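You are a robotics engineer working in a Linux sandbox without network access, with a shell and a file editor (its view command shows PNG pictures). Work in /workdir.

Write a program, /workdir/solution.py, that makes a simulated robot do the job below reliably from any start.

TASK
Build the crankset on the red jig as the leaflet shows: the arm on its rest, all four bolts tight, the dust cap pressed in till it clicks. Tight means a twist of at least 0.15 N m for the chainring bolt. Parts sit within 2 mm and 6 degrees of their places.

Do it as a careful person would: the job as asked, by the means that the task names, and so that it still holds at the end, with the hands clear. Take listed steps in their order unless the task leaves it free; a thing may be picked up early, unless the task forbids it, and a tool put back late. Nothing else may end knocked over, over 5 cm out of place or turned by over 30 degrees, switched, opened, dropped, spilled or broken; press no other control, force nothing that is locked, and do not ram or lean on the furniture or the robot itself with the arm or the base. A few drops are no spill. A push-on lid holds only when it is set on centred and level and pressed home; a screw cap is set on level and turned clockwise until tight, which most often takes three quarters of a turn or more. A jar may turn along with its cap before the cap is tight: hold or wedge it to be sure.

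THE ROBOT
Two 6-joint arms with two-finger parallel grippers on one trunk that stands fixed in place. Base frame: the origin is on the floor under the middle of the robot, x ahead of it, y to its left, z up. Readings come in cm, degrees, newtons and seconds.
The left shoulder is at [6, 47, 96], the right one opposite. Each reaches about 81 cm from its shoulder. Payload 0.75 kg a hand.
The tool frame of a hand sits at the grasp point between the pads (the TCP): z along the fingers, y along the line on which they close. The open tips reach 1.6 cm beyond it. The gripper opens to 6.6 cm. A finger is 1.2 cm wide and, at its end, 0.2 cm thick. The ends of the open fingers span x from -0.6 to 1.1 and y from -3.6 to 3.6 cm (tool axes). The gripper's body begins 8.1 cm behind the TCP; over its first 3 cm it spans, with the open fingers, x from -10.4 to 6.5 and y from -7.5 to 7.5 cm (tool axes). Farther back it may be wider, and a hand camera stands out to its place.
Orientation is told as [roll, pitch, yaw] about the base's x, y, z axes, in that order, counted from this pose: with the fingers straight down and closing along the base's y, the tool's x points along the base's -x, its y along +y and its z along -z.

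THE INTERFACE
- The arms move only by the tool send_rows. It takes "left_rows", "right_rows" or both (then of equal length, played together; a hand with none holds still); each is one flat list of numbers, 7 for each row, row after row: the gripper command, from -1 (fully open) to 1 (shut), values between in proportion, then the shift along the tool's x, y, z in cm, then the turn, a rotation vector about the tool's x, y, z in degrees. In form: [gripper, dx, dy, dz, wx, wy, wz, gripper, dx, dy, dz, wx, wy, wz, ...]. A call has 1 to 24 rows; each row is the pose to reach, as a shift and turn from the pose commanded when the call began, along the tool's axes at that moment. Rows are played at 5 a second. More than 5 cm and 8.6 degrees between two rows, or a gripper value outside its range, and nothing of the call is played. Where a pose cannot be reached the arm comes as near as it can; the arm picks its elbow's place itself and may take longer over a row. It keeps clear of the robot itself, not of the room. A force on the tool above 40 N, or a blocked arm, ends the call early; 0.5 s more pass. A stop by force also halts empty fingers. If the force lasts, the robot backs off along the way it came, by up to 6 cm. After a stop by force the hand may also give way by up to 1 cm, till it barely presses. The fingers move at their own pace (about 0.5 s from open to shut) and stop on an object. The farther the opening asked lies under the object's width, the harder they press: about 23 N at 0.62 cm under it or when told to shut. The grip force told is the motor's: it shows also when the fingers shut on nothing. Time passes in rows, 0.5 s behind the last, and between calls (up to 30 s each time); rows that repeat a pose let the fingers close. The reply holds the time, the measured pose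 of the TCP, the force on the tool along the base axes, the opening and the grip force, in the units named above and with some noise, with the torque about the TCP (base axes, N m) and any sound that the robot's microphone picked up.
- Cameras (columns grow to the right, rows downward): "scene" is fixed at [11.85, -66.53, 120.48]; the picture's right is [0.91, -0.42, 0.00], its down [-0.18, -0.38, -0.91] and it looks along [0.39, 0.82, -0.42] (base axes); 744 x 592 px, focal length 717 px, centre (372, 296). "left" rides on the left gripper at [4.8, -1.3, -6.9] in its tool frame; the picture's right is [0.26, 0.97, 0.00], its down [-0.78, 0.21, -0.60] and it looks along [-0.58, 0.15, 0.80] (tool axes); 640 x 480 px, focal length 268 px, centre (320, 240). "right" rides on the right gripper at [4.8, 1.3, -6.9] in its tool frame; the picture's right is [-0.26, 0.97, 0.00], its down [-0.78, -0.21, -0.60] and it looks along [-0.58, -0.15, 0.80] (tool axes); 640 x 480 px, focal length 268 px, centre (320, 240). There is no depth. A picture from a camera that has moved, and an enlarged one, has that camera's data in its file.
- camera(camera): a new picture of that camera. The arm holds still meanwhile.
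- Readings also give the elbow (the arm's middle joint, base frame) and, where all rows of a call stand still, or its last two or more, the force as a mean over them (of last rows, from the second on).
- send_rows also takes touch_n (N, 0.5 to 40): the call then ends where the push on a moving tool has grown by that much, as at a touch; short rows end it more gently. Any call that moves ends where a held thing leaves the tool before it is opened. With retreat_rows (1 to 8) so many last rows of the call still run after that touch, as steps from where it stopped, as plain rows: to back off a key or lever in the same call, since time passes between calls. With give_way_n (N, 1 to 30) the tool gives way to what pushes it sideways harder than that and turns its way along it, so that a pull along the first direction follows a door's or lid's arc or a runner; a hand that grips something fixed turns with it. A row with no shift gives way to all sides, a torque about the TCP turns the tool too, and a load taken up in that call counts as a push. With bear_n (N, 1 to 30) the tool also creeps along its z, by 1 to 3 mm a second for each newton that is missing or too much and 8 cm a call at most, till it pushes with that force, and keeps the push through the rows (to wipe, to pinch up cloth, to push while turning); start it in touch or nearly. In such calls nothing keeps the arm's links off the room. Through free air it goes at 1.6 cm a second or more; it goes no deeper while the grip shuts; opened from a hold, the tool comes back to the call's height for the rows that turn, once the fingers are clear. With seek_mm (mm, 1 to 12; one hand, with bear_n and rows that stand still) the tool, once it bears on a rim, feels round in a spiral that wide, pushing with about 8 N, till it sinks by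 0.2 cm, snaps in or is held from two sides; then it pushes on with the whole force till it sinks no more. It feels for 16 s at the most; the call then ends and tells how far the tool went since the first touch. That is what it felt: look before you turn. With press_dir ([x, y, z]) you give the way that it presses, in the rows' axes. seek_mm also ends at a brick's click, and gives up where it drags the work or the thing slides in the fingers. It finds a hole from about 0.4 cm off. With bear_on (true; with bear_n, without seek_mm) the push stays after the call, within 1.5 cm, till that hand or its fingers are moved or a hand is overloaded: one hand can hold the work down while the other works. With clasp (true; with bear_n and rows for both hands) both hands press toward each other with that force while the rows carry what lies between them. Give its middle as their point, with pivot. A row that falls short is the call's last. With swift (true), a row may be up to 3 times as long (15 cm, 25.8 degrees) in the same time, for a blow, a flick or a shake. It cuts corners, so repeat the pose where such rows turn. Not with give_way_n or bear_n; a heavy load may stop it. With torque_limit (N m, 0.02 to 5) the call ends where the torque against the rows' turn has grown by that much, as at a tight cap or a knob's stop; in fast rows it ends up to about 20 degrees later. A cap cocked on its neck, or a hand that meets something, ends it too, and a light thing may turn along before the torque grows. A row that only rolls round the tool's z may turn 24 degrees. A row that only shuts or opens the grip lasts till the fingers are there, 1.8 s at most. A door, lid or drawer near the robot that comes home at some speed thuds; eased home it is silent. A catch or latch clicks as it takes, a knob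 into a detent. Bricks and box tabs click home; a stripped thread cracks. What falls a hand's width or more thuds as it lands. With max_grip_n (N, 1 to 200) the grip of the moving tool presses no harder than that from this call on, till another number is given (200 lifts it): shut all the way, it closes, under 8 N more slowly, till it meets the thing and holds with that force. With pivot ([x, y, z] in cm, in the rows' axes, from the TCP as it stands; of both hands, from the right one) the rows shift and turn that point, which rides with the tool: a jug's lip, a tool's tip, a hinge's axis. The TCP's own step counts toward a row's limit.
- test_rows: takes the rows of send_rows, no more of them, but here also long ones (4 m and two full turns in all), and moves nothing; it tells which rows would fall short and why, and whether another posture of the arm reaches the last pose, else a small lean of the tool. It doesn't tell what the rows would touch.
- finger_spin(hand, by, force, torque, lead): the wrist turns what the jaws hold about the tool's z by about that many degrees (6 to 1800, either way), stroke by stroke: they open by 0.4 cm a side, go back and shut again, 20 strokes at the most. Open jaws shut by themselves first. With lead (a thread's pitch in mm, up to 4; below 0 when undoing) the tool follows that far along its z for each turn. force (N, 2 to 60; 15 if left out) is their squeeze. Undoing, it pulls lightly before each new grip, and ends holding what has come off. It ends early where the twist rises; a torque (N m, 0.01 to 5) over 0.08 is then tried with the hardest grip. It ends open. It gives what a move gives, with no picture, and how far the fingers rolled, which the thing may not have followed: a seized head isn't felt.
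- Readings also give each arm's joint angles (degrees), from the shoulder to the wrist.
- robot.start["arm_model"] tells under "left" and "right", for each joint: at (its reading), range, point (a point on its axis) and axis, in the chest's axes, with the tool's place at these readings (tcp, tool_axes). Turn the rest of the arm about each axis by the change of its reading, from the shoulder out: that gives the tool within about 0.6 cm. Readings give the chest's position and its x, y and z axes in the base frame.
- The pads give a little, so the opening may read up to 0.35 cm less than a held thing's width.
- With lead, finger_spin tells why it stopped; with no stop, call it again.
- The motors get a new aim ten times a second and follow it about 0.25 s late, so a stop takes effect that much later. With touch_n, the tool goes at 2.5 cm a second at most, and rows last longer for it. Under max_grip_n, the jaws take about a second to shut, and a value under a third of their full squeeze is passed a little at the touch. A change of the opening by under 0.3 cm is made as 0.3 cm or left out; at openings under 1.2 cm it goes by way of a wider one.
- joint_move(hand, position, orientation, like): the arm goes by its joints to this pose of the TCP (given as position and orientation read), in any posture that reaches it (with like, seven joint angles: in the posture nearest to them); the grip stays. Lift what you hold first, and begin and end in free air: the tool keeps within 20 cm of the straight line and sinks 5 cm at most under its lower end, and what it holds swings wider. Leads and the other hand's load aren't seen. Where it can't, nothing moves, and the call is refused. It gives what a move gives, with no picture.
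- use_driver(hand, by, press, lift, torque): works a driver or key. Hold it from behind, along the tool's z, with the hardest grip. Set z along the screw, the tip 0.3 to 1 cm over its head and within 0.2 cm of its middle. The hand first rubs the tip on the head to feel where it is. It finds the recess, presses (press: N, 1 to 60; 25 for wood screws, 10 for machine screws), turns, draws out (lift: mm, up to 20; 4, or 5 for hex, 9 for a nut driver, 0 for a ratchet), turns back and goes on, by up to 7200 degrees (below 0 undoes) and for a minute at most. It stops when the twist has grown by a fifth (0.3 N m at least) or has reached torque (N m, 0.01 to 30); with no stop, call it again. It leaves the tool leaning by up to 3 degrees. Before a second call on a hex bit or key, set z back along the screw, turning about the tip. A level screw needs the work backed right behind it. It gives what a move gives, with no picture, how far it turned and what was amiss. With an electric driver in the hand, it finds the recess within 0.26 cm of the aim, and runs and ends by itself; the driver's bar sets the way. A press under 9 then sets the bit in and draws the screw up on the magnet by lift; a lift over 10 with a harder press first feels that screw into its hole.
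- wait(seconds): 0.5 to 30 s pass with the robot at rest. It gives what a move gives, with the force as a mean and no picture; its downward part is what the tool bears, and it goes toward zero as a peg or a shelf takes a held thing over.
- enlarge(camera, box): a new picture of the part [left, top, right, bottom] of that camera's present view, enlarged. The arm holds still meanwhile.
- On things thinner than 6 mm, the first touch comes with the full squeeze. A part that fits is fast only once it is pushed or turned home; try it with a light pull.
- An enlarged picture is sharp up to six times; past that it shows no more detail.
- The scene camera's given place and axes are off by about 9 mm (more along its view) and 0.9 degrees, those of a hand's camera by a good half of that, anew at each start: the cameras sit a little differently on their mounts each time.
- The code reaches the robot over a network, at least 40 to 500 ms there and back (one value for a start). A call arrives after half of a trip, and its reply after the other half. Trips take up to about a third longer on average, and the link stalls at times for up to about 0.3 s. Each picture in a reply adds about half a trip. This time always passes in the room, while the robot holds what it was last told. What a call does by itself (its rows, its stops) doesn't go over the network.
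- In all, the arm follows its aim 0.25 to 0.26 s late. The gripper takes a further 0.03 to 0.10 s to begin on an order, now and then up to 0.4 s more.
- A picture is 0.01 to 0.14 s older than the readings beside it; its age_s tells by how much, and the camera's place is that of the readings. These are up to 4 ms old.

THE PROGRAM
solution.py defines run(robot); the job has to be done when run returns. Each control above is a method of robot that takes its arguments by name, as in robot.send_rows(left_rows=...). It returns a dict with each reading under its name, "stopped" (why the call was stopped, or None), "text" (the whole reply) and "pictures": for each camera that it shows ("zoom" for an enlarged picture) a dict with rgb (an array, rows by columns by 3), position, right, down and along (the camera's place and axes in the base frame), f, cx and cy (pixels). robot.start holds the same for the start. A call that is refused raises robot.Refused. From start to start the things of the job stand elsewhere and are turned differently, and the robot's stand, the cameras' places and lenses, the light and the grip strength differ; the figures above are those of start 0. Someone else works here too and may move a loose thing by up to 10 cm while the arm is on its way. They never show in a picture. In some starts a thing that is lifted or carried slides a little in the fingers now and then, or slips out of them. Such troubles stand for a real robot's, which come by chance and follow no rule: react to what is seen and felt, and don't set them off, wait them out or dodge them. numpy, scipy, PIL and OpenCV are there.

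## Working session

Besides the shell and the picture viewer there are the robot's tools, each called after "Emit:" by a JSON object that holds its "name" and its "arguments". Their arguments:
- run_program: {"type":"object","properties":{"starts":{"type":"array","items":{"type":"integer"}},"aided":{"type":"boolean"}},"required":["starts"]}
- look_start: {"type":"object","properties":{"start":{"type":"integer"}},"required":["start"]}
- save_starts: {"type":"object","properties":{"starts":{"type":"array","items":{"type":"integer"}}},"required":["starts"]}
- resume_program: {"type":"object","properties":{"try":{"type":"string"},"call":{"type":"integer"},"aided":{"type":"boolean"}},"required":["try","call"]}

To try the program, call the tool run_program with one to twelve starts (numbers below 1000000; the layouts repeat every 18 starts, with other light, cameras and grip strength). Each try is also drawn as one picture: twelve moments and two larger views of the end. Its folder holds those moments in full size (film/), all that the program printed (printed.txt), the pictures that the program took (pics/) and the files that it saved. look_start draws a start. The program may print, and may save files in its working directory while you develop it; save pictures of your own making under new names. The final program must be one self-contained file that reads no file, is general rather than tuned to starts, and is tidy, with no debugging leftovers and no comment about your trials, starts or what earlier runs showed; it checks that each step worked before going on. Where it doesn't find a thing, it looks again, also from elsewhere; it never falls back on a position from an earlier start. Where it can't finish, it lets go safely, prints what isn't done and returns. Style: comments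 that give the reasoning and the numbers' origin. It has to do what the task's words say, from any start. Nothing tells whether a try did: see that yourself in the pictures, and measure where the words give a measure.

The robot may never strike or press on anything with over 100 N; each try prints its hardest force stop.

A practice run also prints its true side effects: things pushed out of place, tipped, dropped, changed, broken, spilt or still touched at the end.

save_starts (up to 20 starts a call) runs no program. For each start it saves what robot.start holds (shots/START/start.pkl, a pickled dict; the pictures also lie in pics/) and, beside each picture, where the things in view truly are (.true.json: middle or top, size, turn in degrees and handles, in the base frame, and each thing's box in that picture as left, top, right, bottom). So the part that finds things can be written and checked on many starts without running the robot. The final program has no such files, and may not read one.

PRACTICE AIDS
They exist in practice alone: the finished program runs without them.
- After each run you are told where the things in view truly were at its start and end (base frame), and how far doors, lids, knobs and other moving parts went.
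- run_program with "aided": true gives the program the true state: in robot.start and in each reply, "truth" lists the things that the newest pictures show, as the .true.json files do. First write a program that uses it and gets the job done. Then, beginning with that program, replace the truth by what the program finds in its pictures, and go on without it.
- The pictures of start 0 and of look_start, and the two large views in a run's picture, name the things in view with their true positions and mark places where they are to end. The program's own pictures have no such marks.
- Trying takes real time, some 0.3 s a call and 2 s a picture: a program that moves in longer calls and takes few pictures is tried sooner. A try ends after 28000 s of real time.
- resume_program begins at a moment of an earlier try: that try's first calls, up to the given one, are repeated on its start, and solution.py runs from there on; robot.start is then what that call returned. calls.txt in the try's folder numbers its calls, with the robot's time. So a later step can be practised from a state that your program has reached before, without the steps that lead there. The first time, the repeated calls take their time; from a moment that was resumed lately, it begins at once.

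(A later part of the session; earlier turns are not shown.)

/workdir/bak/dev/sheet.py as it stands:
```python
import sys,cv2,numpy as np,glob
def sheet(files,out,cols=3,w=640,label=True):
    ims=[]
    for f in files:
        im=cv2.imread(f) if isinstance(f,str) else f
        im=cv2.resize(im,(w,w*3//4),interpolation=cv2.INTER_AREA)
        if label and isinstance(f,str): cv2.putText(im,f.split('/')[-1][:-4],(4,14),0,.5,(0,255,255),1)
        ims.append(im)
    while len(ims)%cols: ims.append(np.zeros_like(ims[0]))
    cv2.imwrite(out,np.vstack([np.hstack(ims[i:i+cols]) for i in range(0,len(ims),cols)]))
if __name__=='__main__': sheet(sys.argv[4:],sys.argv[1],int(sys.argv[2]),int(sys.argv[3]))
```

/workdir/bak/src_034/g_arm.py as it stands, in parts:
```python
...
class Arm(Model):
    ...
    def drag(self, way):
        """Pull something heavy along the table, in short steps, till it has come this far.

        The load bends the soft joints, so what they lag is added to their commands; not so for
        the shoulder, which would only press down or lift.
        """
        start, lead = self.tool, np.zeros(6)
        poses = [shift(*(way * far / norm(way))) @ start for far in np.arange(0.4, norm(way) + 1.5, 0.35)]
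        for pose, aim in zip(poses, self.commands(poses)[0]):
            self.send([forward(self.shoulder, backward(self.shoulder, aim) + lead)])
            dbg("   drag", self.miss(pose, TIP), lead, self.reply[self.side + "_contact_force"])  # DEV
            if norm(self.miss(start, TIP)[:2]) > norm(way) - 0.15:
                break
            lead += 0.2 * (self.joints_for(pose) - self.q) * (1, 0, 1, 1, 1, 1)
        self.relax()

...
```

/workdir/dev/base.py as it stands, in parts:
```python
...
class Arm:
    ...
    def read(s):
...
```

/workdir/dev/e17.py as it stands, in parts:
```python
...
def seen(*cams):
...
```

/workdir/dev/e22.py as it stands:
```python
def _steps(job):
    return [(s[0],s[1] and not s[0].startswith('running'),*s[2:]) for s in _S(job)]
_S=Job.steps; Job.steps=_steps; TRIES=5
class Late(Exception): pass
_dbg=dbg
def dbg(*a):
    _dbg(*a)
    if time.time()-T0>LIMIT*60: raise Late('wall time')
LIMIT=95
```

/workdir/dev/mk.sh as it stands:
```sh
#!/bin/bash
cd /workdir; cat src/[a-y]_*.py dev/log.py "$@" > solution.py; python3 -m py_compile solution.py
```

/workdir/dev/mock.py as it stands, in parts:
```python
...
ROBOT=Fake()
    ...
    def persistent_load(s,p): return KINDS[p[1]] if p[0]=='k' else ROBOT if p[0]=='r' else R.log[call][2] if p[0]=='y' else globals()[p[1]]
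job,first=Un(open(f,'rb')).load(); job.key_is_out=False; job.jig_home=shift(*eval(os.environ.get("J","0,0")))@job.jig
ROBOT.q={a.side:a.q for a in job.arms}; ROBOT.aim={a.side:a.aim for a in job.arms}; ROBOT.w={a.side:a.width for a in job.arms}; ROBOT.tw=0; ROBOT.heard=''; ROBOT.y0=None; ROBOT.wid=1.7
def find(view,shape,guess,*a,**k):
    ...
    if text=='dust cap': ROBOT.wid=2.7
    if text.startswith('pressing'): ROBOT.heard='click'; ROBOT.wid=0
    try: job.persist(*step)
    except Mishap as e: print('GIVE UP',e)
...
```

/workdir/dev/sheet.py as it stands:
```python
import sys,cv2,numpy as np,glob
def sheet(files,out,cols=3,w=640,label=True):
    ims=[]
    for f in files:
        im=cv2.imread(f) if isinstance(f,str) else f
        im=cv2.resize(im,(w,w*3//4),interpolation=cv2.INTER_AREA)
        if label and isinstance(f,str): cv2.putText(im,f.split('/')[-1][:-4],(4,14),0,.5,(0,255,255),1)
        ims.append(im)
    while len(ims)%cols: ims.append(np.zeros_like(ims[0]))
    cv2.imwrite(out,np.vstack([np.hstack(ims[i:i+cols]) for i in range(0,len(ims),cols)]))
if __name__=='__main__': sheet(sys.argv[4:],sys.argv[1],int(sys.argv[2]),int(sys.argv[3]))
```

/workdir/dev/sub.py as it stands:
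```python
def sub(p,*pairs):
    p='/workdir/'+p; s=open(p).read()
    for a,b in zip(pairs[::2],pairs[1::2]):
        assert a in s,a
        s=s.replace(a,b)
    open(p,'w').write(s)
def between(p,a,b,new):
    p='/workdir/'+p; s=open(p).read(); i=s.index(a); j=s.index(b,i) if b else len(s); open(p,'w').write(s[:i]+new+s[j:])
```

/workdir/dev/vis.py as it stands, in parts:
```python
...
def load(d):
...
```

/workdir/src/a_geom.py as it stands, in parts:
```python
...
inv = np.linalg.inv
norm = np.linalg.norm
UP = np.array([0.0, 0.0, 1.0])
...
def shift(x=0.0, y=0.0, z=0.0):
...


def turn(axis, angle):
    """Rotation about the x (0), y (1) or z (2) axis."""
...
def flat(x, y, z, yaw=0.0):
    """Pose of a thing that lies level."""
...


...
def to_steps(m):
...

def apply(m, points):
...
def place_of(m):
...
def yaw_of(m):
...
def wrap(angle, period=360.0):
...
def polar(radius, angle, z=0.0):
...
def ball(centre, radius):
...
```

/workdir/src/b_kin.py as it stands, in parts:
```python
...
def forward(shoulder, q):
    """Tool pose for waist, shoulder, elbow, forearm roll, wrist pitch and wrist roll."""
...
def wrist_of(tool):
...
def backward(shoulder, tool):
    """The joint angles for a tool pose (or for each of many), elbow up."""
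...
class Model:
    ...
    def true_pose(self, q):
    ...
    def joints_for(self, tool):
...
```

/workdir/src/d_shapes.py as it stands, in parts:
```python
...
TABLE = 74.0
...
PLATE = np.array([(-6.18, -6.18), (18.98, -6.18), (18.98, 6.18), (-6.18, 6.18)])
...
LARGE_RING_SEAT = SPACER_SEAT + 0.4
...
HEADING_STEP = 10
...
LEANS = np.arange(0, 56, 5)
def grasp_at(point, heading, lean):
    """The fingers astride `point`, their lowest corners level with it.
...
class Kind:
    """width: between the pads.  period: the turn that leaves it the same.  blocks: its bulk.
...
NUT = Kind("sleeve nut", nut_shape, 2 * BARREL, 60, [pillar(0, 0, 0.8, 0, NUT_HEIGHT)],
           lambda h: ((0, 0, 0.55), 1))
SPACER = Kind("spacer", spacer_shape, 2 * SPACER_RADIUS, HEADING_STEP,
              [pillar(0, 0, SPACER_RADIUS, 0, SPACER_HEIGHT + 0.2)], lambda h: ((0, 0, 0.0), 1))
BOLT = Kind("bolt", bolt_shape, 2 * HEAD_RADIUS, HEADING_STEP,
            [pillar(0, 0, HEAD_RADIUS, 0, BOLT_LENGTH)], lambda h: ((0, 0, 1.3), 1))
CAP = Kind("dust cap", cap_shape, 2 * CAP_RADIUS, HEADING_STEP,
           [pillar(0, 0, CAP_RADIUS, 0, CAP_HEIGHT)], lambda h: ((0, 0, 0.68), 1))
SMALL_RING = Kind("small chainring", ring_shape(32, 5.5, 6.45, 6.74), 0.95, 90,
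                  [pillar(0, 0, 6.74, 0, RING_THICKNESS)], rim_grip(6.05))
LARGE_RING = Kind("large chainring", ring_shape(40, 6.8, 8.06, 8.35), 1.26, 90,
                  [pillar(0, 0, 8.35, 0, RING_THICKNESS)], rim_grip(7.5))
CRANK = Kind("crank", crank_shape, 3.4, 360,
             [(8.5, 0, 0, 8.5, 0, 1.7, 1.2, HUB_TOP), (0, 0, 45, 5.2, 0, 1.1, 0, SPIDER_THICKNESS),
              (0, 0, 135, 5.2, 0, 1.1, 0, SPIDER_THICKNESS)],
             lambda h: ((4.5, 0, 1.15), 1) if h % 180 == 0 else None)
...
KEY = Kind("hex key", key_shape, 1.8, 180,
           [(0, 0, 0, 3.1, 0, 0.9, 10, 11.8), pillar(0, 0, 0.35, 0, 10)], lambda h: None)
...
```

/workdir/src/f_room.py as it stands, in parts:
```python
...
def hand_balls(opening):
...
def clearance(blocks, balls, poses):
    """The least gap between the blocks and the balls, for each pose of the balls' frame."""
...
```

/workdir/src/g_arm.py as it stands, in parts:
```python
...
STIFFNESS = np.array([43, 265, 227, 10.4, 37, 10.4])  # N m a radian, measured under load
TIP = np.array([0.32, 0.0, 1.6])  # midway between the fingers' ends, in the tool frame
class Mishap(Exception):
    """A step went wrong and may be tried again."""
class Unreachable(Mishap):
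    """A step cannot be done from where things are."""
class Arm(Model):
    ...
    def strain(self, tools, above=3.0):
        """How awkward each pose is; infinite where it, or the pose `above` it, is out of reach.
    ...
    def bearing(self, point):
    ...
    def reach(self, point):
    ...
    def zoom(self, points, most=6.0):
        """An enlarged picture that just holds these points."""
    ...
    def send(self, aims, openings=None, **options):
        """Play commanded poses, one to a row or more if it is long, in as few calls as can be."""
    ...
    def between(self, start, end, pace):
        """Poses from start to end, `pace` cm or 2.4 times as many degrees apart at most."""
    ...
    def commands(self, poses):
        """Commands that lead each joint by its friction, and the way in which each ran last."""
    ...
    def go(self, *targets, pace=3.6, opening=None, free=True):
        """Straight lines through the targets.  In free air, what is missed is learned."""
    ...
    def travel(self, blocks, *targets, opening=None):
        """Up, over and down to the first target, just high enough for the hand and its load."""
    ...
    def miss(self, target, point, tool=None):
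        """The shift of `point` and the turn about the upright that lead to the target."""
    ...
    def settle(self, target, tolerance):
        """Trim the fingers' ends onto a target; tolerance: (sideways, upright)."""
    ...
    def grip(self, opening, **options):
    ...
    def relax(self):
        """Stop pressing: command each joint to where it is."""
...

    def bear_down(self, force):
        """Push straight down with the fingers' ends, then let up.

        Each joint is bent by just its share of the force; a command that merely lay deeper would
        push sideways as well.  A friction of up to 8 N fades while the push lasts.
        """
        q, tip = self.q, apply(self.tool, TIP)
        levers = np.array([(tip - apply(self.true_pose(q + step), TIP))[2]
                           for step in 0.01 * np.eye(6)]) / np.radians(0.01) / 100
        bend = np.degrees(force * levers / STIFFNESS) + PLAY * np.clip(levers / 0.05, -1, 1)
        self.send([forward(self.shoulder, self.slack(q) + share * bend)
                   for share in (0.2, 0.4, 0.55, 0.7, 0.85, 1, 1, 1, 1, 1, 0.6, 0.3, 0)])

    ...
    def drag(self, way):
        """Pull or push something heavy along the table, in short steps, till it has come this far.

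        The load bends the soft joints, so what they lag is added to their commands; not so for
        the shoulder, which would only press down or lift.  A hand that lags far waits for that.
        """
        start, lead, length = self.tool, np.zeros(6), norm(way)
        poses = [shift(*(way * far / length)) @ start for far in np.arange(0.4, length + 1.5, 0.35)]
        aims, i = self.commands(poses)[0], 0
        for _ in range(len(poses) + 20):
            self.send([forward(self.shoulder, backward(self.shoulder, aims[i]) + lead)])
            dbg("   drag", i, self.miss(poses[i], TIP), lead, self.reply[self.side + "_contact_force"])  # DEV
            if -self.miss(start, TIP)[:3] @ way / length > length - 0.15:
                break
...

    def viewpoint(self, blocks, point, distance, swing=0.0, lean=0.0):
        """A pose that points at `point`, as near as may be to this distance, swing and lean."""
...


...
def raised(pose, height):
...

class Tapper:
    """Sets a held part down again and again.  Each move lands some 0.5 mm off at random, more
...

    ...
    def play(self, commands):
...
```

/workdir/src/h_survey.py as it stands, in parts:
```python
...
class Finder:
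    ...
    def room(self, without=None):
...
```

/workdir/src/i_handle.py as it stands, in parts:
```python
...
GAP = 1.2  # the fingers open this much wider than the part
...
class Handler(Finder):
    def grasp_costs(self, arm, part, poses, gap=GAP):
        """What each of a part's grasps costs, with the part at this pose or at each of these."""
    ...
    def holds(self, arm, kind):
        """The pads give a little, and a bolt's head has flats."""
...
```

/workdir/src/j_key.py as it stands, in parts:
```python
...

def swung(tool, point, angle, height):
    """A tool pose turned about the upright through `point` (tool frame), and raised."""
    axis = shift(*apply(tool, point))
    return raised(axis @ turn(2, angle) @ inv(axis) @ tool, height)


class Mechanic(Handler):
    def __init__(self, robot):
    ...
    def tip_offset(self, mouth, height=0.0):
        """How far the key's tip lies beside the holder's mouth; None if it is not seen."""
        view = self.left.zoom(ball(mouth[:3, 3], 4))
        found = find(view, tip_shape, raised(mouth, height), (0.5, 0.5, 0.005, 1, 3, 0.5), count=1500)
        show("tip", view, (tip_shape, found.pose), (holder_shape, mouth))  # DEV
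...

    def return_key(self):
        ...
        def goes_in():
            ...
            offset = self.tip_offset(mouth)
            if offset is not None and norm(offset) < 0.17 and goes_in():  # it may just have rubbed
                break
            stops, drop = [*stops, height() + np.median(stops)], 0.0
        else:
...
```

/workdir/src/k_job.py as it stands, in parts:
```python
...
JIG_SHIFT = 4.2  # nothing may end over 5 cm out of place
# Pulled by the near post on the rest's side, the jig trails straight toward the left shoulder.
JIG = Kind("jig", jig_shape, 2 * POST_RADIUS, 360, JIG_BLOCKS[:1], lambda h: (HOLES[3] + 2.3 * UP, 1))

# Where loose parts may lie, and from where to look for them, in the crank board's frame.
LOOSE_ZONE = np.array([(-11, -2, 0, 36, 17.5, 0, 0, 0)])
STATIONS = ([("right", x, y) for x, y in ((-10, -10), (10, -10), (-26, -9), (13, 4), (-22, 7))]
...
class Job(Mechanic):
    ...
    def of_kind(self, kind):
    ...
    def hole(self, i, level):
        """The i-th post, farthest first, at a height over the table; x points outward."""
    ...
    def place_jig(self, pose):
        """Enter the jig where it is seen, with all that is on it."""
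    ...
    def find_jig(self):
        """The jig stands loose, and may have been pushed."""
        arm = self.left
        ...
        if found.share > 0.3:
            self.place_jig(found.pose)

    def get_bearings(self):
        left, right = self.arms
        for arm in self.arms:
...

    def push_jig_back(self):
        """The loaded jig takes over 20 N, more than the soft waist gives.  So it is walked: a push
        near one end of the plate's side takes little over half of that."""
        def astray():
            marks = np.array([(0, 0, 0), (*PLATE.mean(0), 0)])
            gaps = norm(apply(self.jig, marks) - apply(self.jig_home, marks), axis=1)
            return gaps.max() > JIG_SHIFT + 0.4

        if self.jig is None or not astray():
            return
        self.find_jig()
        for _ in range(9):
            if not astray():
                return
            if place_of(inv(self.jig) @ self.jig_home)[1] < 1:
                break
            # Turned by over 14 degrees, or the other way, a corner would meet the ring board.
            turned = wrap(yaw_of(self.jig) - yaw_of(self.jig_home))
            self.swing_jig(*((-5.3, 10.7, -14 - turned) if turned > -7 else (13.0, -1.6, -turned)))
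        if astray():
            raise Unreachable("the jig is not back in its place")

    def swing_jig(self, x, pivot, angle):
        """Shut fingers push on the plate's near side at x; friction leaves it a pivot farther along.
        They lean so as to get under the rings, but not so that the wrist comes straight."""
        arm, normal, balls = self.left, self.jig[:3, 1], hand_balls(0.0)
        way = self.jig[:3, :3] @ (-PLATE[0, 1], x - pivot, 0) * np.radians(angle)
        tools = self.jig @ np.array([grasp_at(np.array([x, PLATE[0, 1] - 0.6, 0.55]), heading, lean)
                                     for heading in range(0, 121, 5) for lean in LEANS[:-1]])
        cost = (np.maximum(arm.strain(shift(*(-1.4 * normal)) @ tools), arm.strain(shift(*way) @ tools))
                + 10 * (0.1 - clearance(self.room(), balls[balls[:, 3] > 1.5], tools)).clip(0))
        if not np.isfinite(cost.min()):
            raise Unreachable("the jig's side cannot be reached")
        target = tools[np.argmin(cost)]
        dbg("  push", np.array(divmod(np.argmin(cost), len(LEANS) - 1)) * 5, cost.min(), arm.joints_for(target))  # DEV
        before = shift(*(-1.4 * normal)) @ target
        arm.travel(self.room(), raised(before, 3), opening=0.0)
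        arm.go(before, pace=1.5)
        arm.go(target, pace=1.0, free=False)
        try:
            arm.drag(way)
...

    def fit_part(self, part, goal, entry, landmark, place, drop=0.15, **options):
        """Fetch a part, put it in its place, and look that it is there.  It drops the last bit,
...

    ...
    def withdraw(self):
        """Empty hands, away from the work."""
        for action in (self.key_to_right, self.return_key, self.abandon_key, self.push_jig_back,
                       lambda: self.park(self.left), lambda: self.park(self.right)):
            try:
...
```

```bash
cd /workdir; sed -n 62,95p runs/038_start62/dbg.txt | cut -c1-150; cat > /tmp/g.py <<'E'
exec(open('/workdir/dev/off.py').read())
KINDS=[f for k in(NUT,SPACER,BOLT,CAP,SMALL_RING,LARGE_RING,CRANK,KEY) for f in k.forms]
class Un(pickle.Unpickler):
    def persistent_load(s,p): return KINDS[p[1]] if p[0]=='k' else None if p[0] in 'ry' else globals()[p[1]]
job,first=Un(open('/workdir/runs/038_start62/ck33_929.pkl','rb')).load()
a=job.left; J=job.jig
print('jig',J[:3,3],yaw_of(J),'home',job.jig_home[:3,3],yaw_of(job.jig_home),'base',a.base, 'in jig',apply(inv(J),a.base))
print('rings',to_steps(inv(J)@flat(*job.furniture['rings'][0][:2],TABLE,job.furniture['rings'][0][2])))
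for p in [(-7.5,0,0),(0,-7.5,0),(13,-6.2,0),(17,-6.2,0),(14.5,0,0)]:
    q=apply(J,p); print(p,'reach',a.reach(q),'radial in jig',wrap(a.bearing(q)-yaw_of(J)))
ring=job.of_kind(LARGE_RING)[0]
for mv in [(0,0),(2,3),(3.9,5.8)]:
  old=job.jig; job.place_jig(J@shift(*mv))
  pose=raised(job.jig,LARGE_RING_SEAT)
  tools=pose@LARGE_RING.grasps[LARGE_RING.taken]
  print(mv); print(np.round(a.strain(tools),1)); print(np.round(job.grasp_costs(a,ring,pose)[LARGE_RING.taken],1))
  print(np.round(norm(wrist_of(tools)-a.base,axis=-1),0)[[1,2,0]])
E
python3 /tmp/g.py
```

```text
[102 175 6m]   post [60 40] 6.733 53.346
[106 182 6m]    drag 0 [-0.34  0.08 -0.02  0.2 ] [0. 0. 0. 0. 0. 0.] [29.5, -21.4, -13.7]
[107 183 6m]    drag 1 [-0.42  0.04 -0.03  0.28] [-0.06  0.    0.1  -0.04  0.11 -0.03] [28.4, -20.8, -14.5]
[108 184 6m]    drag 2 [-0.45 -0.04 -0.02  0.52] [-0.14  0.    0.19 -0.11  0.28 -0.06] [20.9, -16.9, -14.9]
[109 185 6m]    drag 3 [-0.44 -0.1  -0.03  0.33] [-0.29  0.    0.3   0.01  0.41 -0.34] [28.4, -19.0, -13.1]
[110 186 6m]    drag 4 [-0.51 -0.17 -0.07  0.12] [-0.43  0.    0.41  0.02  0.49 -0.5 ] [25.4, -17.7, -14.7]
[111 187 6m]    drag 5 [-0.48 -0.22 -0.06 -0.02] [-0.58  0.    0.51 -0.1   0.57 -0.51] [27.9, -19.2, -12.0]
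[112 188 6m]    drag 6 [-0.42 -0.3  -0.08 -0.15] [-0.73  0.    0.61 -0.23  0.6  -0.49] [27.8, -20.2, -11.8]
[113 188 6m]    drag 7 [-0.41 -0.36 -0.08 -0.01] [-0.87  0.    0.61 -0.55  0.72 -0.26] [27.9, -18.7, -12.0]
[114 189 6m]    drag 8 [-0.48 -0.36 -0.08 -0.15] [-1.08  0.    0.59 -0.63  0.85 -0.28] [26.8, -16.4, -13.3]
[115 190 6m]    drag 9 [-0.42 -0.41 -0.05 -0.38] [-1.29  0.    0.64 -0.66  0.88 -0.35] [28.0, -16.8, -13.0]
[116 191 6m]    drag 10 [-0.47 -0.44 -0.09 -0.61] [-1.48  0.    0.69 -0.74  0.85 -0.32] [27.1, -17.0, -12.7]
[117 192 6m]    drag 11 [-0.46 -0.42 -0.11 -0.46] [-1.67  0.    0.76 -0.91  0.79 -0.18] [26.3, -15.8, -11.2]
[118 193 6m]    drag 12 [-0.44 -0.48 -0.11 -0.46] [-1.89  0.    0.83 -0.86  0.75 -0.25] [26.4, -16.1, -12.8]
[119 194 6m]    drag 13 [-0.4  -0.48 -0.11 -0.67] [-2.14  0.    0.85 -0.74  0.75 -0.4 ] [27.5, -15.5, -12.3]
[120 194 6m]    drag 14 [-0.48 -0.43 -0.12 -0.8 ] [-2.36  0.    0.86 -0.78  0.72 -0.35] [27.7, -14.6, -12.9]
[121 195 6m]    drag 15 [-0.43 -0.45 -0.13 -1.01] [-2.56  0.    0.93 -0.9   0.67 -0.19] [27.0, -13.6, -12.2]
[122 196 6m]    drag 16 [-0.44 -0.42 -0.13 -0.72] [-2.73  0.    0.96 -1.17  0.59  0.15] [27.2, -15.4, -13.4]
[123 197 6m]    drag 17 [-0.42 -0.45 -0.14 -0.83] [-2.94  0.    0.99 -1.28  0.57  0.28] [26.3, -13.1, -12.2]
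[124 198 6m]    drag 18 [-0.37 -0.4  -0.15 -0.62] [-3.13  0.    1.   -1.57  0.55  0.61] [25.6, -12.1, -13.2]
[125 198 6m]    drag 19 [-0.36 -0.38 -0.16 -0.6 ] [-3.33  0.    1.02 -1.48  0.51  0.54] [25.9, -12.9, -12.2]
[126 199 6m]    drag 20 [-0.38 -0.36 -0.15 -0.64] [-3.53  0.    1.07 -1.17  0.44  0.25] [25.6, -12.4, -12.3]
[127 200 6m]    drag 21 [-0.39 -0.31 -0.18 -0.67] [-3.72  0.    1.1  -1.04  0.4   0.16] [26.3, -12.7, -12.1]
[128 201 6m]    drag 22 [-0.3  -0.3  -0.16 -0.71] [-3.89  0.    1.17 -0.82  0.33 -0.02] [26.5, -11.6, -13.1]
[129 202 6m]    drag 23 [-0.29 -0.28 -0.17 -0.58] [-4.03  0.    1.18 -0.93  0.3   0.14] [25.6, -11.2, -13.3]
[130 203 6m]    drag 24 [-0.19 -0.22 -0.15 -0.62] [-4.18  0.    1.19 -0.87  0.28  0.13] [21.9, -7.2, -12.2]
[131 204 6m]    drag 25 [-0.26 -0.17 -0.17 -0.55] [-4.27  0.    1.2  -0.7   0.22  0.03] [25.9, -9.7, -13.3]
[132 204 6m]    drag 26 [-0.16 -0.13 -0.18 -0.77] [-4.39  0.    1.27 -0.04  0.15 -0.57] [24.4, -8.3, -12.8]
[133 205 6m]    drag 27 [-0.16 -0.09 -0.18 -0.57] [-4.4   0.    1.29 -0.14  0.05 -0.36] [24.5, -9.7, -13.1]
[134 206 6m]    drag 28 [-0.13 -0.07 -0.18 -0.44] [-4.43  0.    1.29 -0.37  0.01 -0.05] [23.4, -9.6, -11.6]
[135 207 7m]    drag 29 [-0.13 -0.02 -0.17 -0.32] [-4.45  0.    1.28 -0.64 -0.01  0.29] [24.5, -8.6, -14.0]
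[136 208 7m]    drag 30 [-0.21  0.02 -0.18 -0.36] [-4.49  0.    1.29 -0.72 -0.03  0.42] [25.3, -8.7, -13.5]
[141 213 7m]   jig 0.939 [-0.05  0.17  0.01 -0.11 -0.01  3.18]
[141 213 7m]   drawn [-3.27 -9.99  0.    0.    0.    3.53] [ -3.22 -10.2    0.     0.     0.    -0.  ]
jig [53.51 14.58 74.  ] -85.83239798645712 home [63.55 11.45 74.  ] -89.2973187538642 base [ 5.5  46.15 95.95] in jig [-34.97 -45.59  21.95]
rings [-25.77  12.12   0.     0.     0.    -0.24]
(-7.5, 0, 0) reach 53.23170732079683 radial in jig 58.92757821215264
(0, -7.5, 0) reach 51.713808296613344 radial in jig 47.444876056323835
(13, -6.2, 0) reach 62.075567161100764 radial in jig 39.39107984995795
(17, -6.2, 0) reach 65.21631779105753 radial in jig 37.16036981281425
(14.5, 0, 0) reach 67.2790534822859 radial in jig 42.662753074541826
(0, 0)
[[inf inf inf inf inf inf 3.1 2.6 2.3 2.1 2.1 2.2]
 [0.1 0.1 0.1 0.2 0.3 0.4 0.6 1.2 1.9 2.5 inf inf]
 [1.5 1.6 1.6 2.  2.7 3.7 inf inf inf inf inf inf]
 [inf inf inf inf inf inf inf inf inf inf inf inf]]
[[inf inf inf inf inf inf 4.2 4.2 4.7 5.8 inf inf]
 [0.1 0.1 0.2 0.4 0.7 1.1 1.6 2.6 3.9 5.6 inf inf]
 [1.5 1.6 1.8 2.3 3.1 4.4 inf inf inf inf inf inf]
 [inf inf inf inf inf inf inf inf inf inf inf inf]]
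[[54. 52. 51. 49. 48. 46. 45. 43. 42. 41. 40. 40.]
 [52. 53. 54. 55. 57. 58. 59. 60. 62. 63. 64. 65.]
 [64. 63. 62. 61. 60. 59. 59. 58. 57. 57. 56. 56.]]
(2, 3)
[[inf inf inf inf inf inf inf inf inf inf inf inf]
 [1.5 0.6 0.1 0.2 0.2 0.3 0.5 0.8 1.4 2.  inf inf]
 [1.7 2.4 3.4 inf inf inf inf inf inf inf inf inf]
 [inf inf inf inf inf inf inf inf inf inf inf inf]]
[[inf inf inf inf inf inf inf inf inf inf inf inf]
 [1.5 0.6 0.3 0.4 0.7 1.  1.5 2.2 3.4 5.1 inf inf]
 [1.7 2.4 3.5 inf inf inf inf inf inf inf inf inf]
 [inf inf inf inf inf inf inf inf inf inf inf inf]]
[[57. 56. 54. 53. 51. 50. 48. 47. 46. 45. 44. 43.]
 [55. 56. 58. 59. 60. 61. 63. 64. 65. 66. 67. 68.]
 [68. 66. 66. 65. 64. 63. 62. 61. 61. 60. 60. 60.]]
(3.9, 5.8)
[[inf inf inf inf inf inf inf inf inf inf inf inf]
 [inf inf 1.7 0.7 0.3 0.3 0.4 0.7 1.  1.6 2.2 inf]
 [inf inf inf inf inf inf inf inf inf inf inf inf]
 [inf inf inf inf inf inf inf inf inf inf inf inf]]
[[inf inf inf inf inf inf inf inf inf inf inf inf]
 [inf inf 1.8 1.  0.7 1.  1.4 2.  3.1 4.7 6.8 inf]
 [inf inf inf inf inf inf inf inf inf inf inf inf]
 [inf inf inf inf inf inf inf inf inf inf inf inf]]
[[61. 59. 58. 56. 55. 53. 52. 50. 49. 48. 47. 47.]
 [59. 60. 61. 62. 64. 65. 66. 67. 68. 69. 70. 71.]
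 [71. 70. 69. 68. 67. 66. 65. 65. 64. 64. 63. 63.]]
```

```bash
cd /workdir; cat > /tmp/p.py <<'E'
exec(open('dev/sub.py').read())
SW='''def swung(tool, point, angle, height):
    """A tool pose turned about the upright through `point` (tool frame), and raised."""
    axis = shift(*apply(tool, point))
    return raised(axis @ turn(2, angle) @ inv(axis) @ tool, height)


'''
sub('src/j_key.py',SW,'')
sub('src/g_arm.py','class Tapper:',SW+'class Tapper:',
'''    def bear_down(self, force):''','''    def levers(self):
        """How far the fingers' ends go with each joint, in metres a radian."""
        tips = np.array([apply(self.true_pose(self.q + step), TIP) for step in 0.01 * np.eye(6)])
        return (tips - apply(self.tool, TIP)) / np.radians(0.01) / 100

    def bear_down(self, force):''',
'''        q, tip = self.q, apply(self.tool, TIP)
        levers = np.array([(tip - apply(self.true_pose(q + step), TIP))[2]
                           for step in 0.01 * np.eye(6)]) / np.radians(0.01) / 100
''','''        q, levers = self.q, -self.levers()[:, 2]
''',
'''"""Pull or push something heavy along the table, in short steps, till it has come this far.''',
'''"""Pull something heavy along the table, in short steps, till it has come this far.''',
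'''    def viewpoint(self''','''    def shove(self, push, way, angle):
        """Push something heavy in the direction `push`, just as hard as keeps it going, till the
        fingers have come `way` and turned with it by `angle`, or have strayed.

        A lagging arm would push downward too, and so add to the friction; hence each joint is bent
        by its share of a level force.  A waist that is bent by 6 degrees counts as blocked.
        """
        start, length, force, gone = self.tool, norm(way), 0.0, np.zeros(3)
        for _ in range(int(length / 0.2) + 12):
            share = gone @ way / length ** 2
            if share > 0.97 or abs(gone[2]) > 0.4 or norm(gone - share * way) > 1.5:
                break
            ahead = shift(*(gone + 0.3 * way / length)[:2]) @ swung(start, TIP, share * angle, 0)
            bend = np.degrees(self.levers() @ (force * push - 1.5 * UP) / STIFFNESS).clip(-5.2, 5.2)
            self.send([forward(self.shoulder, backward(self.shoulder, self.commands([ahead])[0][0]) + bend)])
            before, gone = gone, -self.miss(start, TIP)[:3]
            dbg("   shove", force, gone, bend, self.width, self.reply[self.side + "_contact_force"])  # DEV
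            # The arm yields 1 cm to 13 N; with the joints' friction, over 20 N would read as 40.
            force = np.clip(force + 2 - 8 * (gone - before) @ way / length, 0, 18)
        self.relax()

    def viewpoint(self''')
between('src/k_job.py','    def push_jig_back(self):','    def fit_part(self','''    def push_jig_back(self):
        """The loaded jig takes some 20 N, and the soft waist gives only 7 N sideways.  So it is
        walked: a push near one end takes two thirds of that, and may come from the shoulder."""
        def astray():
            marks = np.array([(0, 0, 0), (*PLATE.mean(0), 0)])
            gaps = norm(apply(self.jig, marks) - apply(self.jig_home, marks), axis=1)
            return gaps.max() > JIG_SHIFT + 0.4

        for _ in range(8):
            if astray() and not self.find_jig():
                raise Unreachable("the crankset is not seen on the jig")
            if not astray() or place_of(inv(self.jig) @ self.jig_home)[1] < 1:
                break
            # Between these turns its corners stay clear of the ring board.
            turned = wrap(yaw_of(self.jig) - yaw_of(self.jig_home))
            self.swing_jig((-17 if turned > -7 else 5) - turned)
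        if astray():
            raise Unreachable("the jig is not back in its place")

    def swing_jig(self, angle):
        """Clockwise by the large ring's left rim, which hides the plate's side there; the other way
        with shut fingers on that side.  The jig's middle of weight goes the way of the push."""
        arm, by_rim = self.left, angle < 0
        if by_rim:
            tools = raised(self.jig, LARGE_RING_SEAT) @ LARGE_RING.grasps[90 // HEADING_STEP]
            before, opening = raised(tools, 1.5), LARGE_RING.width + GAP
        else:
            tools = self.jig @ np.array([grasp_at(np.array([12, PLATE[0, 1] - 0.6, 0.3]), heading, lean)
                                         for heading in range(45, 91, 5) for lean in LEANS])
            before, opening = shift(*(-1.4 * self.jig[:3, 1])) @ tools, 0.0
        middle, point = apply(self.jig, JIG_MIDDLE), apply(tools[0], TIP)
        home = (self.jig_home - self.jig)[:3, 3]
        push = polar(1, arm.bearing(point)) + home / norm(home)
        push /= norm(push)
        far = np.radians(angle) * JIG_SPREAD ** 2 / np.cross(point - middle, push)[2]

        def motion(share):
            return shift(*(middle + share * far * push)) @ turn(2, share * angle) @ shift(*-middle)

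        ends, balls = motion(1) @ tools, hand_balls(opening)
        cost = (np.maximum(arm.strain(before), arm.strain(ends))
                + ((norm(wrist_of(ends) - arm.base, axis=-1) - 50).clip(0) / 3) ** 2
                + 10 * (0.3 - clearance(self.room(), balls[balls[:, 3] > 1.5], tools)).clip(0))
        best, way = np.argmin(cost), apply(motion(1), point) - point
        if not np.isfinite(cost[best]):
            raise Unreachable("the jig cannot be reached")
        dbg("  push", angle, divmod(best, len(LEANS)), cost[best], arm.joints_for(tools[best]), arm.joints_for(ends[best]), norm(wrist_of(ends[best]) - arm.base), push, way)  # DEV
        arm.travel(self.room(), raised(before[best], 2.5), opening=opening)
        arm.go(before[best], pace=1.5)
        arm.go(tools[best], pace=1.0, free=False)
        if by_rim:
            arm.settle(tools[best], (0.25, 0.1))
            arm.grip(0)
            if not self.holds(arm, LARGE_RING):
                raise Mishap("the large chainring's rim is not in the fingers")
        try:
            arm.shove(push, way, angle)
        finally:
            self.place_jig(motion(-arm.miss(tools[best], TIP)[:3] @ way / (way @ way)) @ self.jig)
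        arm.grip(opening)
        back = shift(*(before - tools)[best, :3, 3]) @ arm.tool
        arm.go(back, raised(back, 3), pace=1.5, free=False)
        dbg("  swung", to_steps(inv(self.jig_home) @ self.jig))  # DEV

''')
sub('src/k_job.py','''JIG = Kind("jig"''','''JIG = Kind("jig"''',
'''
# Where loose parts may lie,''','''# From the plate's size and the crankset's place: where friction acts on it, and how widely.
JIG_MIDDLE, JIG_SPREAD = np.array([5.0, 0, 0]), 8.0

# Where loose parts may lie,''',
'''"""The jig stands loose, and may have been pushed."""''','''"""The jig stands loose, and may have been pushed.  Tells whether it was seen."""''',
'''            self.place_jig(found.pose)

    def get_bearings''','''            self.place_jig(found.pose)
        return found.share > 0.3

    def get_bearings''',
'''self.abandon_key, self.push_jig_back,
''','''self.abandon_key,
''')
# key return
sub('src/j_key.py','''        """How far the key's tip lies beside the holder's mouth; None if it is not seen."""
        view = self.left.zoom(ball(mouth[:3, 3], 4))
''','''        """How far the key's tip lies beside the holder's mouth; None if it is not seen.  Both are
        measured in one picture, since the camera's hand settles by more than the hole's play."""
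        view = self.left.zoom(ball(mouth[:3, 3], 4))
        holder = find(view, holder_shape, mouth, (0.4, 0.4, 0.01, 0.1, 0.1, 0.01), count=800)
        dbg("  holder again", holder.share, (holder.pose - mouth)[:3, 3])  # DEV
        mouth = holder.pose if holder.share > 0.35 else mouth
''',
'''            if offset is not None and norm(offset) < 0.17 and goes_in():  # it may just have rubbed
                break
''','''            if offset is not None and norm(offset) < 0.2:
                if goes_in():  # it had just rubbed
                    break
                # On the hole's far rim, the dark tip cannot be told from the dark hole.
                offset += polar(0.2, self.left.bearing(mouth[:3, 3]))
''')
E
python3 /tmp/p.py && dev/mk.sh dev/main.py dev/e22.py; cat > /tmp/m.py <<'E'
import re
s=open('/workdir/dev/mock.py').read()
s=s.replace("ROBOT.heard='click'; ROBOT.wid=0","ROBOT.heard='click'; ROBOT.wid=0\n    if text.startswith('pushing'): ROBOT.wid=1.2")
s=s.replace('job.jig_home=shift(*eval(os.environ.get("J","0,0")))@job.jig','job.jig_home=shift(*eval(os.environ["J"]))@job.jig if "J" in os.environ else job.jig_home')
open('/workdir/dev/mock.py','w').write(s)
E
python3 /tmp/m.py; python3 dev/mock.py 038_start62 33 v | cut -c1-230 | grep -v "tap" | awk '!/shove/ || (++n%5==1)'; J=0,0 python3 dev/mock.py 034_start9 23 | tail -14
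```

```text
[0 0] == pushing the jig back
[2 2]   jig 0.8 [0.  0.  5.2 0.  0.  0. ]
[2 2]   push -20.46 (np.int64(0), np.int64(5)) 0.47 [-32.49  35.23  92.45  23.82  35.93 -57.88] [-26.73  43.14  77.02   5.12  36.69 -17.45] 50.96 [ 0.93 -0.38  0.  ] [ 6.31 -1.24  0.  ]
[7 7]    shove 0.0 [ 0.11 -0.   -0.26] [ 0.    0.17  0.12 -0.35  0.11  0.  ] 1.2 [0. 0. 0.]
[12 11]    shove 0.96 [ 1.45 -0.19 -0.  ] [ 0.05  0.14  0.03 -0.07 -0.14 -0.01] 1.2 [0. 0. 0.]
[17 14]    shove 0.73 [ 2.64 -0.3  -0.18] [ 0.04  0.15  0.05 -0.11 -0.06 -0.  ] 1.2 [0. 0. 0.]
[22 18]    shove 0.68 [ 3.9  -0.32 -0.2 ] [ 0.03  0.16  0.06 -0.11 -0.03 -0.  ] 1.2 [0. 0. 0.]
[27 21]    shove 0.85 [ 5.16 -0.41 -0.18] [ 0.03  0.16  0.05 -0.06 -0.07 -0.  ] 1.2 [0. 0. 0.]
[32 25]    shove 0.88 [ 6.42 -0.49 -0.19] [ 0.03  0.16  0.05 -0.04 -0.07 -0.  ] 1.2 [0. 0. 0.]
[35 28]   swung [ -2.26  -6.37   0.     0.     0.   -16.89]
[37 30]   jig 0.8 [0.  0.  5.2 0.  0.  0. ]
[37 30]   push 21.89 (np.int64(1), np.int64(6)) 5.38 [-42.96  46.43  82.56 -19.72  23.86  25.7 ] [-46.86  58.39  57.61   8.44  36.34 -21.67] 55.76 [ 0.85 -0.53  0.  ] [ 4.83 -4.32  0.  ]
[45 38]    shove 0.99 [ 1.19 -0.35 -0.18] [ 0.18  0.15  0.04  0.15 -0.07  0.01] 1.2 [0. 0. 0.]
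[50 41]    shove 1.07 [ 2.61 -0.64 -0.18] [ 0.18  0.15  0.04  0.14 -0.08  0.01] 1.2 [0. 0. 0.]
[55 46]   swung [-1.76 -6.14  0.    0.    0.   -7.22]
[57 48]   jig 0.8 [ 0.   0.   5.2  0.   0.  -0. ]
[57 48]   push 12.22 (np.int64(2), np.int64(6)) 4.37 [-45.99  50.76  73.46   2.65  27.2  -10.26] [-47.74  58.71  56.95  12.9   37.87 -30.32] 55.89 [ 0.86 -0.5   0.  ] [ 2.77 -2.21  0.  ]
[63 55]    shove 0.74 [ 0.73 -0.06 -0.24] [0.16 0.17 0.07 0.07 0.04 0.  ] 1.2 [0. 0. 0.]
[68 59]    shove 1.11 [ 2.08 -0.37 -0.19] [ 0.23  0.16  0.04  0.11 -0.06  0.  ] 1.2 [0. 0. 0.]
[75 64]   swung [-1.17 -5.96  0.    0.    0.    2.64]
[77 67]   jig 0.8 [ 0.   0.   5.2  0.   0.  -0. ]
[77 67]   push -19.64 (np.int64(0), np.int64(7)) 1.15 [-34.01  40.18  86.93  40.08  32.16 -72.  ] [-27.3   47.03  73.21  11.98  27.23 -23.86] 52.02 [ 0.95 -0.32  0.  ] [ 6.03 -1.09  0.  ]
[82 73]    shove 0.0 [ 0.1   0.02 -0.32] [ 0.    0.19  0.13 -0.48  0.1  -0.  ] 1.2 [0. 0. 0.]
[87 76]    shove 1.02 [ 1.48  0.15 -0.06] [ 0.1   0.15  0.04 -0.11 -0.1  -0.01] 1.2 [0. 0. 0.]
[92 80]    shove 0.6 [ 2.72  0.31 -0.25] [ 0.06  0.17  0.08 -0.21  0.03 -0.  ] 1.2 [0. 0. 0.]
[97 83]    shove 1.1 [ 4.07  0.48 -0.02] [ 0.1   0.16  0.04 -0.06 -0.06 -0.  ] 1.2 [0. 0. 0.]
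[104 89]   swung [ -0.54  -3.16   0.     0.     0.   -13.15]
[106 91]   jig 0.8 [ 0.   0.   5.2  0.   0.  -0. ]
[106 91]   push 18.15 (np.int64(2), np.int64(7)) 8.39 [-43.48  51.82  73.45  -9.12  21.18   7.73] [-46.73  64.57  46.84  14.49  37.3  -30.05] 57.74 [ 0.89 -0.45  0.  ] [ 4.22 -3.34  0.  ]
[110 96]    shove 0.0 [ 0.05 -0.02 -0.38] [ 0.    0.21  0.14  0.06  0.28 -0.  ] 1.2 [0. 0. 0.]
[115 100]    shove 1.24 [ 1.65 -0.08 -0.2 ] [ 0.31  0.16  0.04  0.17 -0.05  0.01] 1.2 [0. 0. 0.]
[122 105]   swung [-0.17 -2.91  0.    0.    0.   -5.28]
end 123 110.10000000000048
[25 43]      crown in view 68 of 68
[34 55]      crown in view 68 of 68
Bolt 2 is tight: the wrist reads 0.31 N m.
[34 55] == tightening bolt 3
[37 58]      crown in view 68 of 68
[43 66]      crown in view 68 of 68
[56 83]      crown in view 68 of 68
Bolt 3 is tight: the wrist reads 0.31 N m.
[56 83] == handing the hex key back
[64 94] == putting the hex key away
[79 117] == dust cap
[92 134] == pressing the dust cap in
[102 146] == pushing the jig back
end 103 149.9
```

```bash
cd /workdir; cat > /tmp/p.py <<'E'
exec(open('dev/sub.py').read())
sub('src/g_arm.py','or abs(gone[2]) > 0.4 or','or not -0.6 < gone[2] < 0.3 or','force * push - 1.5 * UP','force * push - UP')
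E
python3 /tmp/p.py; sed -i 's/^LIMIT=95/LIMIT=97/' dev/e22.py; dev/mk.sh dev/main.py dev/e22.py; python3 dev/mock.py 038_start62 33 v | grep "swung\|end\|MISH\|GIVE"; python3 dev/mock.py 038_start62 30 v | cut -c1-120 | sed -n 1,16p; python3 -c "import ast;ast.parse(open('solution.py').read())"; tail -12 solution.py; cp -r src bak/src_039
```

```text
[35 28]   swung [ -2.25  -6.34   0.     0.     0.   -17.04]
[56 46]   swung [-1.69 -6.08  0.    0.    0.   -6.34]
[79 67]   swung [ -1.12  -4.18   0.     0.     0.   -17.43]
[98 84]   swung [-0.69 -3.91  0.    0.    0.   -8.53]
[118 102]   swung [-0.16 -3.66  0.    0.    0.    1.41]
end 119 107.10000000000046
[0 0] == putting the hex key away
[0 0] == dust cap
[7 18]   way 0.38 left False
[7 18]   plan left 0.38 lean 10
[9 22]   sight dust cap 0.8 [ 0. -0.  0.  0.  0.  0.]
[9 22]   plan left 0.38 lean 10
[11 23]   gripped [ 0. -0.  0. -0.] width 2.7 20
[14 27]   load 0.8 [-0. -0.  0.  0.  0.  0.]
[14 27]   mark 0.8 [0. 0. 0. 0. 0. 0.] tilt 0.01
[15 29]      tap [ 0.87 -0.04  4.12] -0.0
[18 31]   sight dust cap 0.8 [ 0.  0.  0.  0.  0. -0.]
[18 31] == pressing the dust cap in
[18 31]   plan left 0.5 lean 15
[20 32]   sight dust cap 0.8 [ 0.  0.  0.  0.  0. -0.]
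[23 37]   pressed 10 [ 0.47 -0.32  1.26 -0.05] True
[25 41]   pressed 16 [ 0.46 -0.33  1.26 -0.03] True
    finally: robot.save()
def ORDER(job,steps,first): return range(first,len(steps))
RESUME=None
def _steps(job):
    return [(s[0],s[1] and not s[0].startswith('running'),*s[2:]) for s in _S(job)]
_S=Job.steps; Job.steps=_steps; TRIES=5
class Late(Exception): pass
_dbg=dbg
def dbg(*a):
    _dbg(*a)
    if time.time()-T0>LIMIT*60: raise Late('wall time')
LIMIT=97
```

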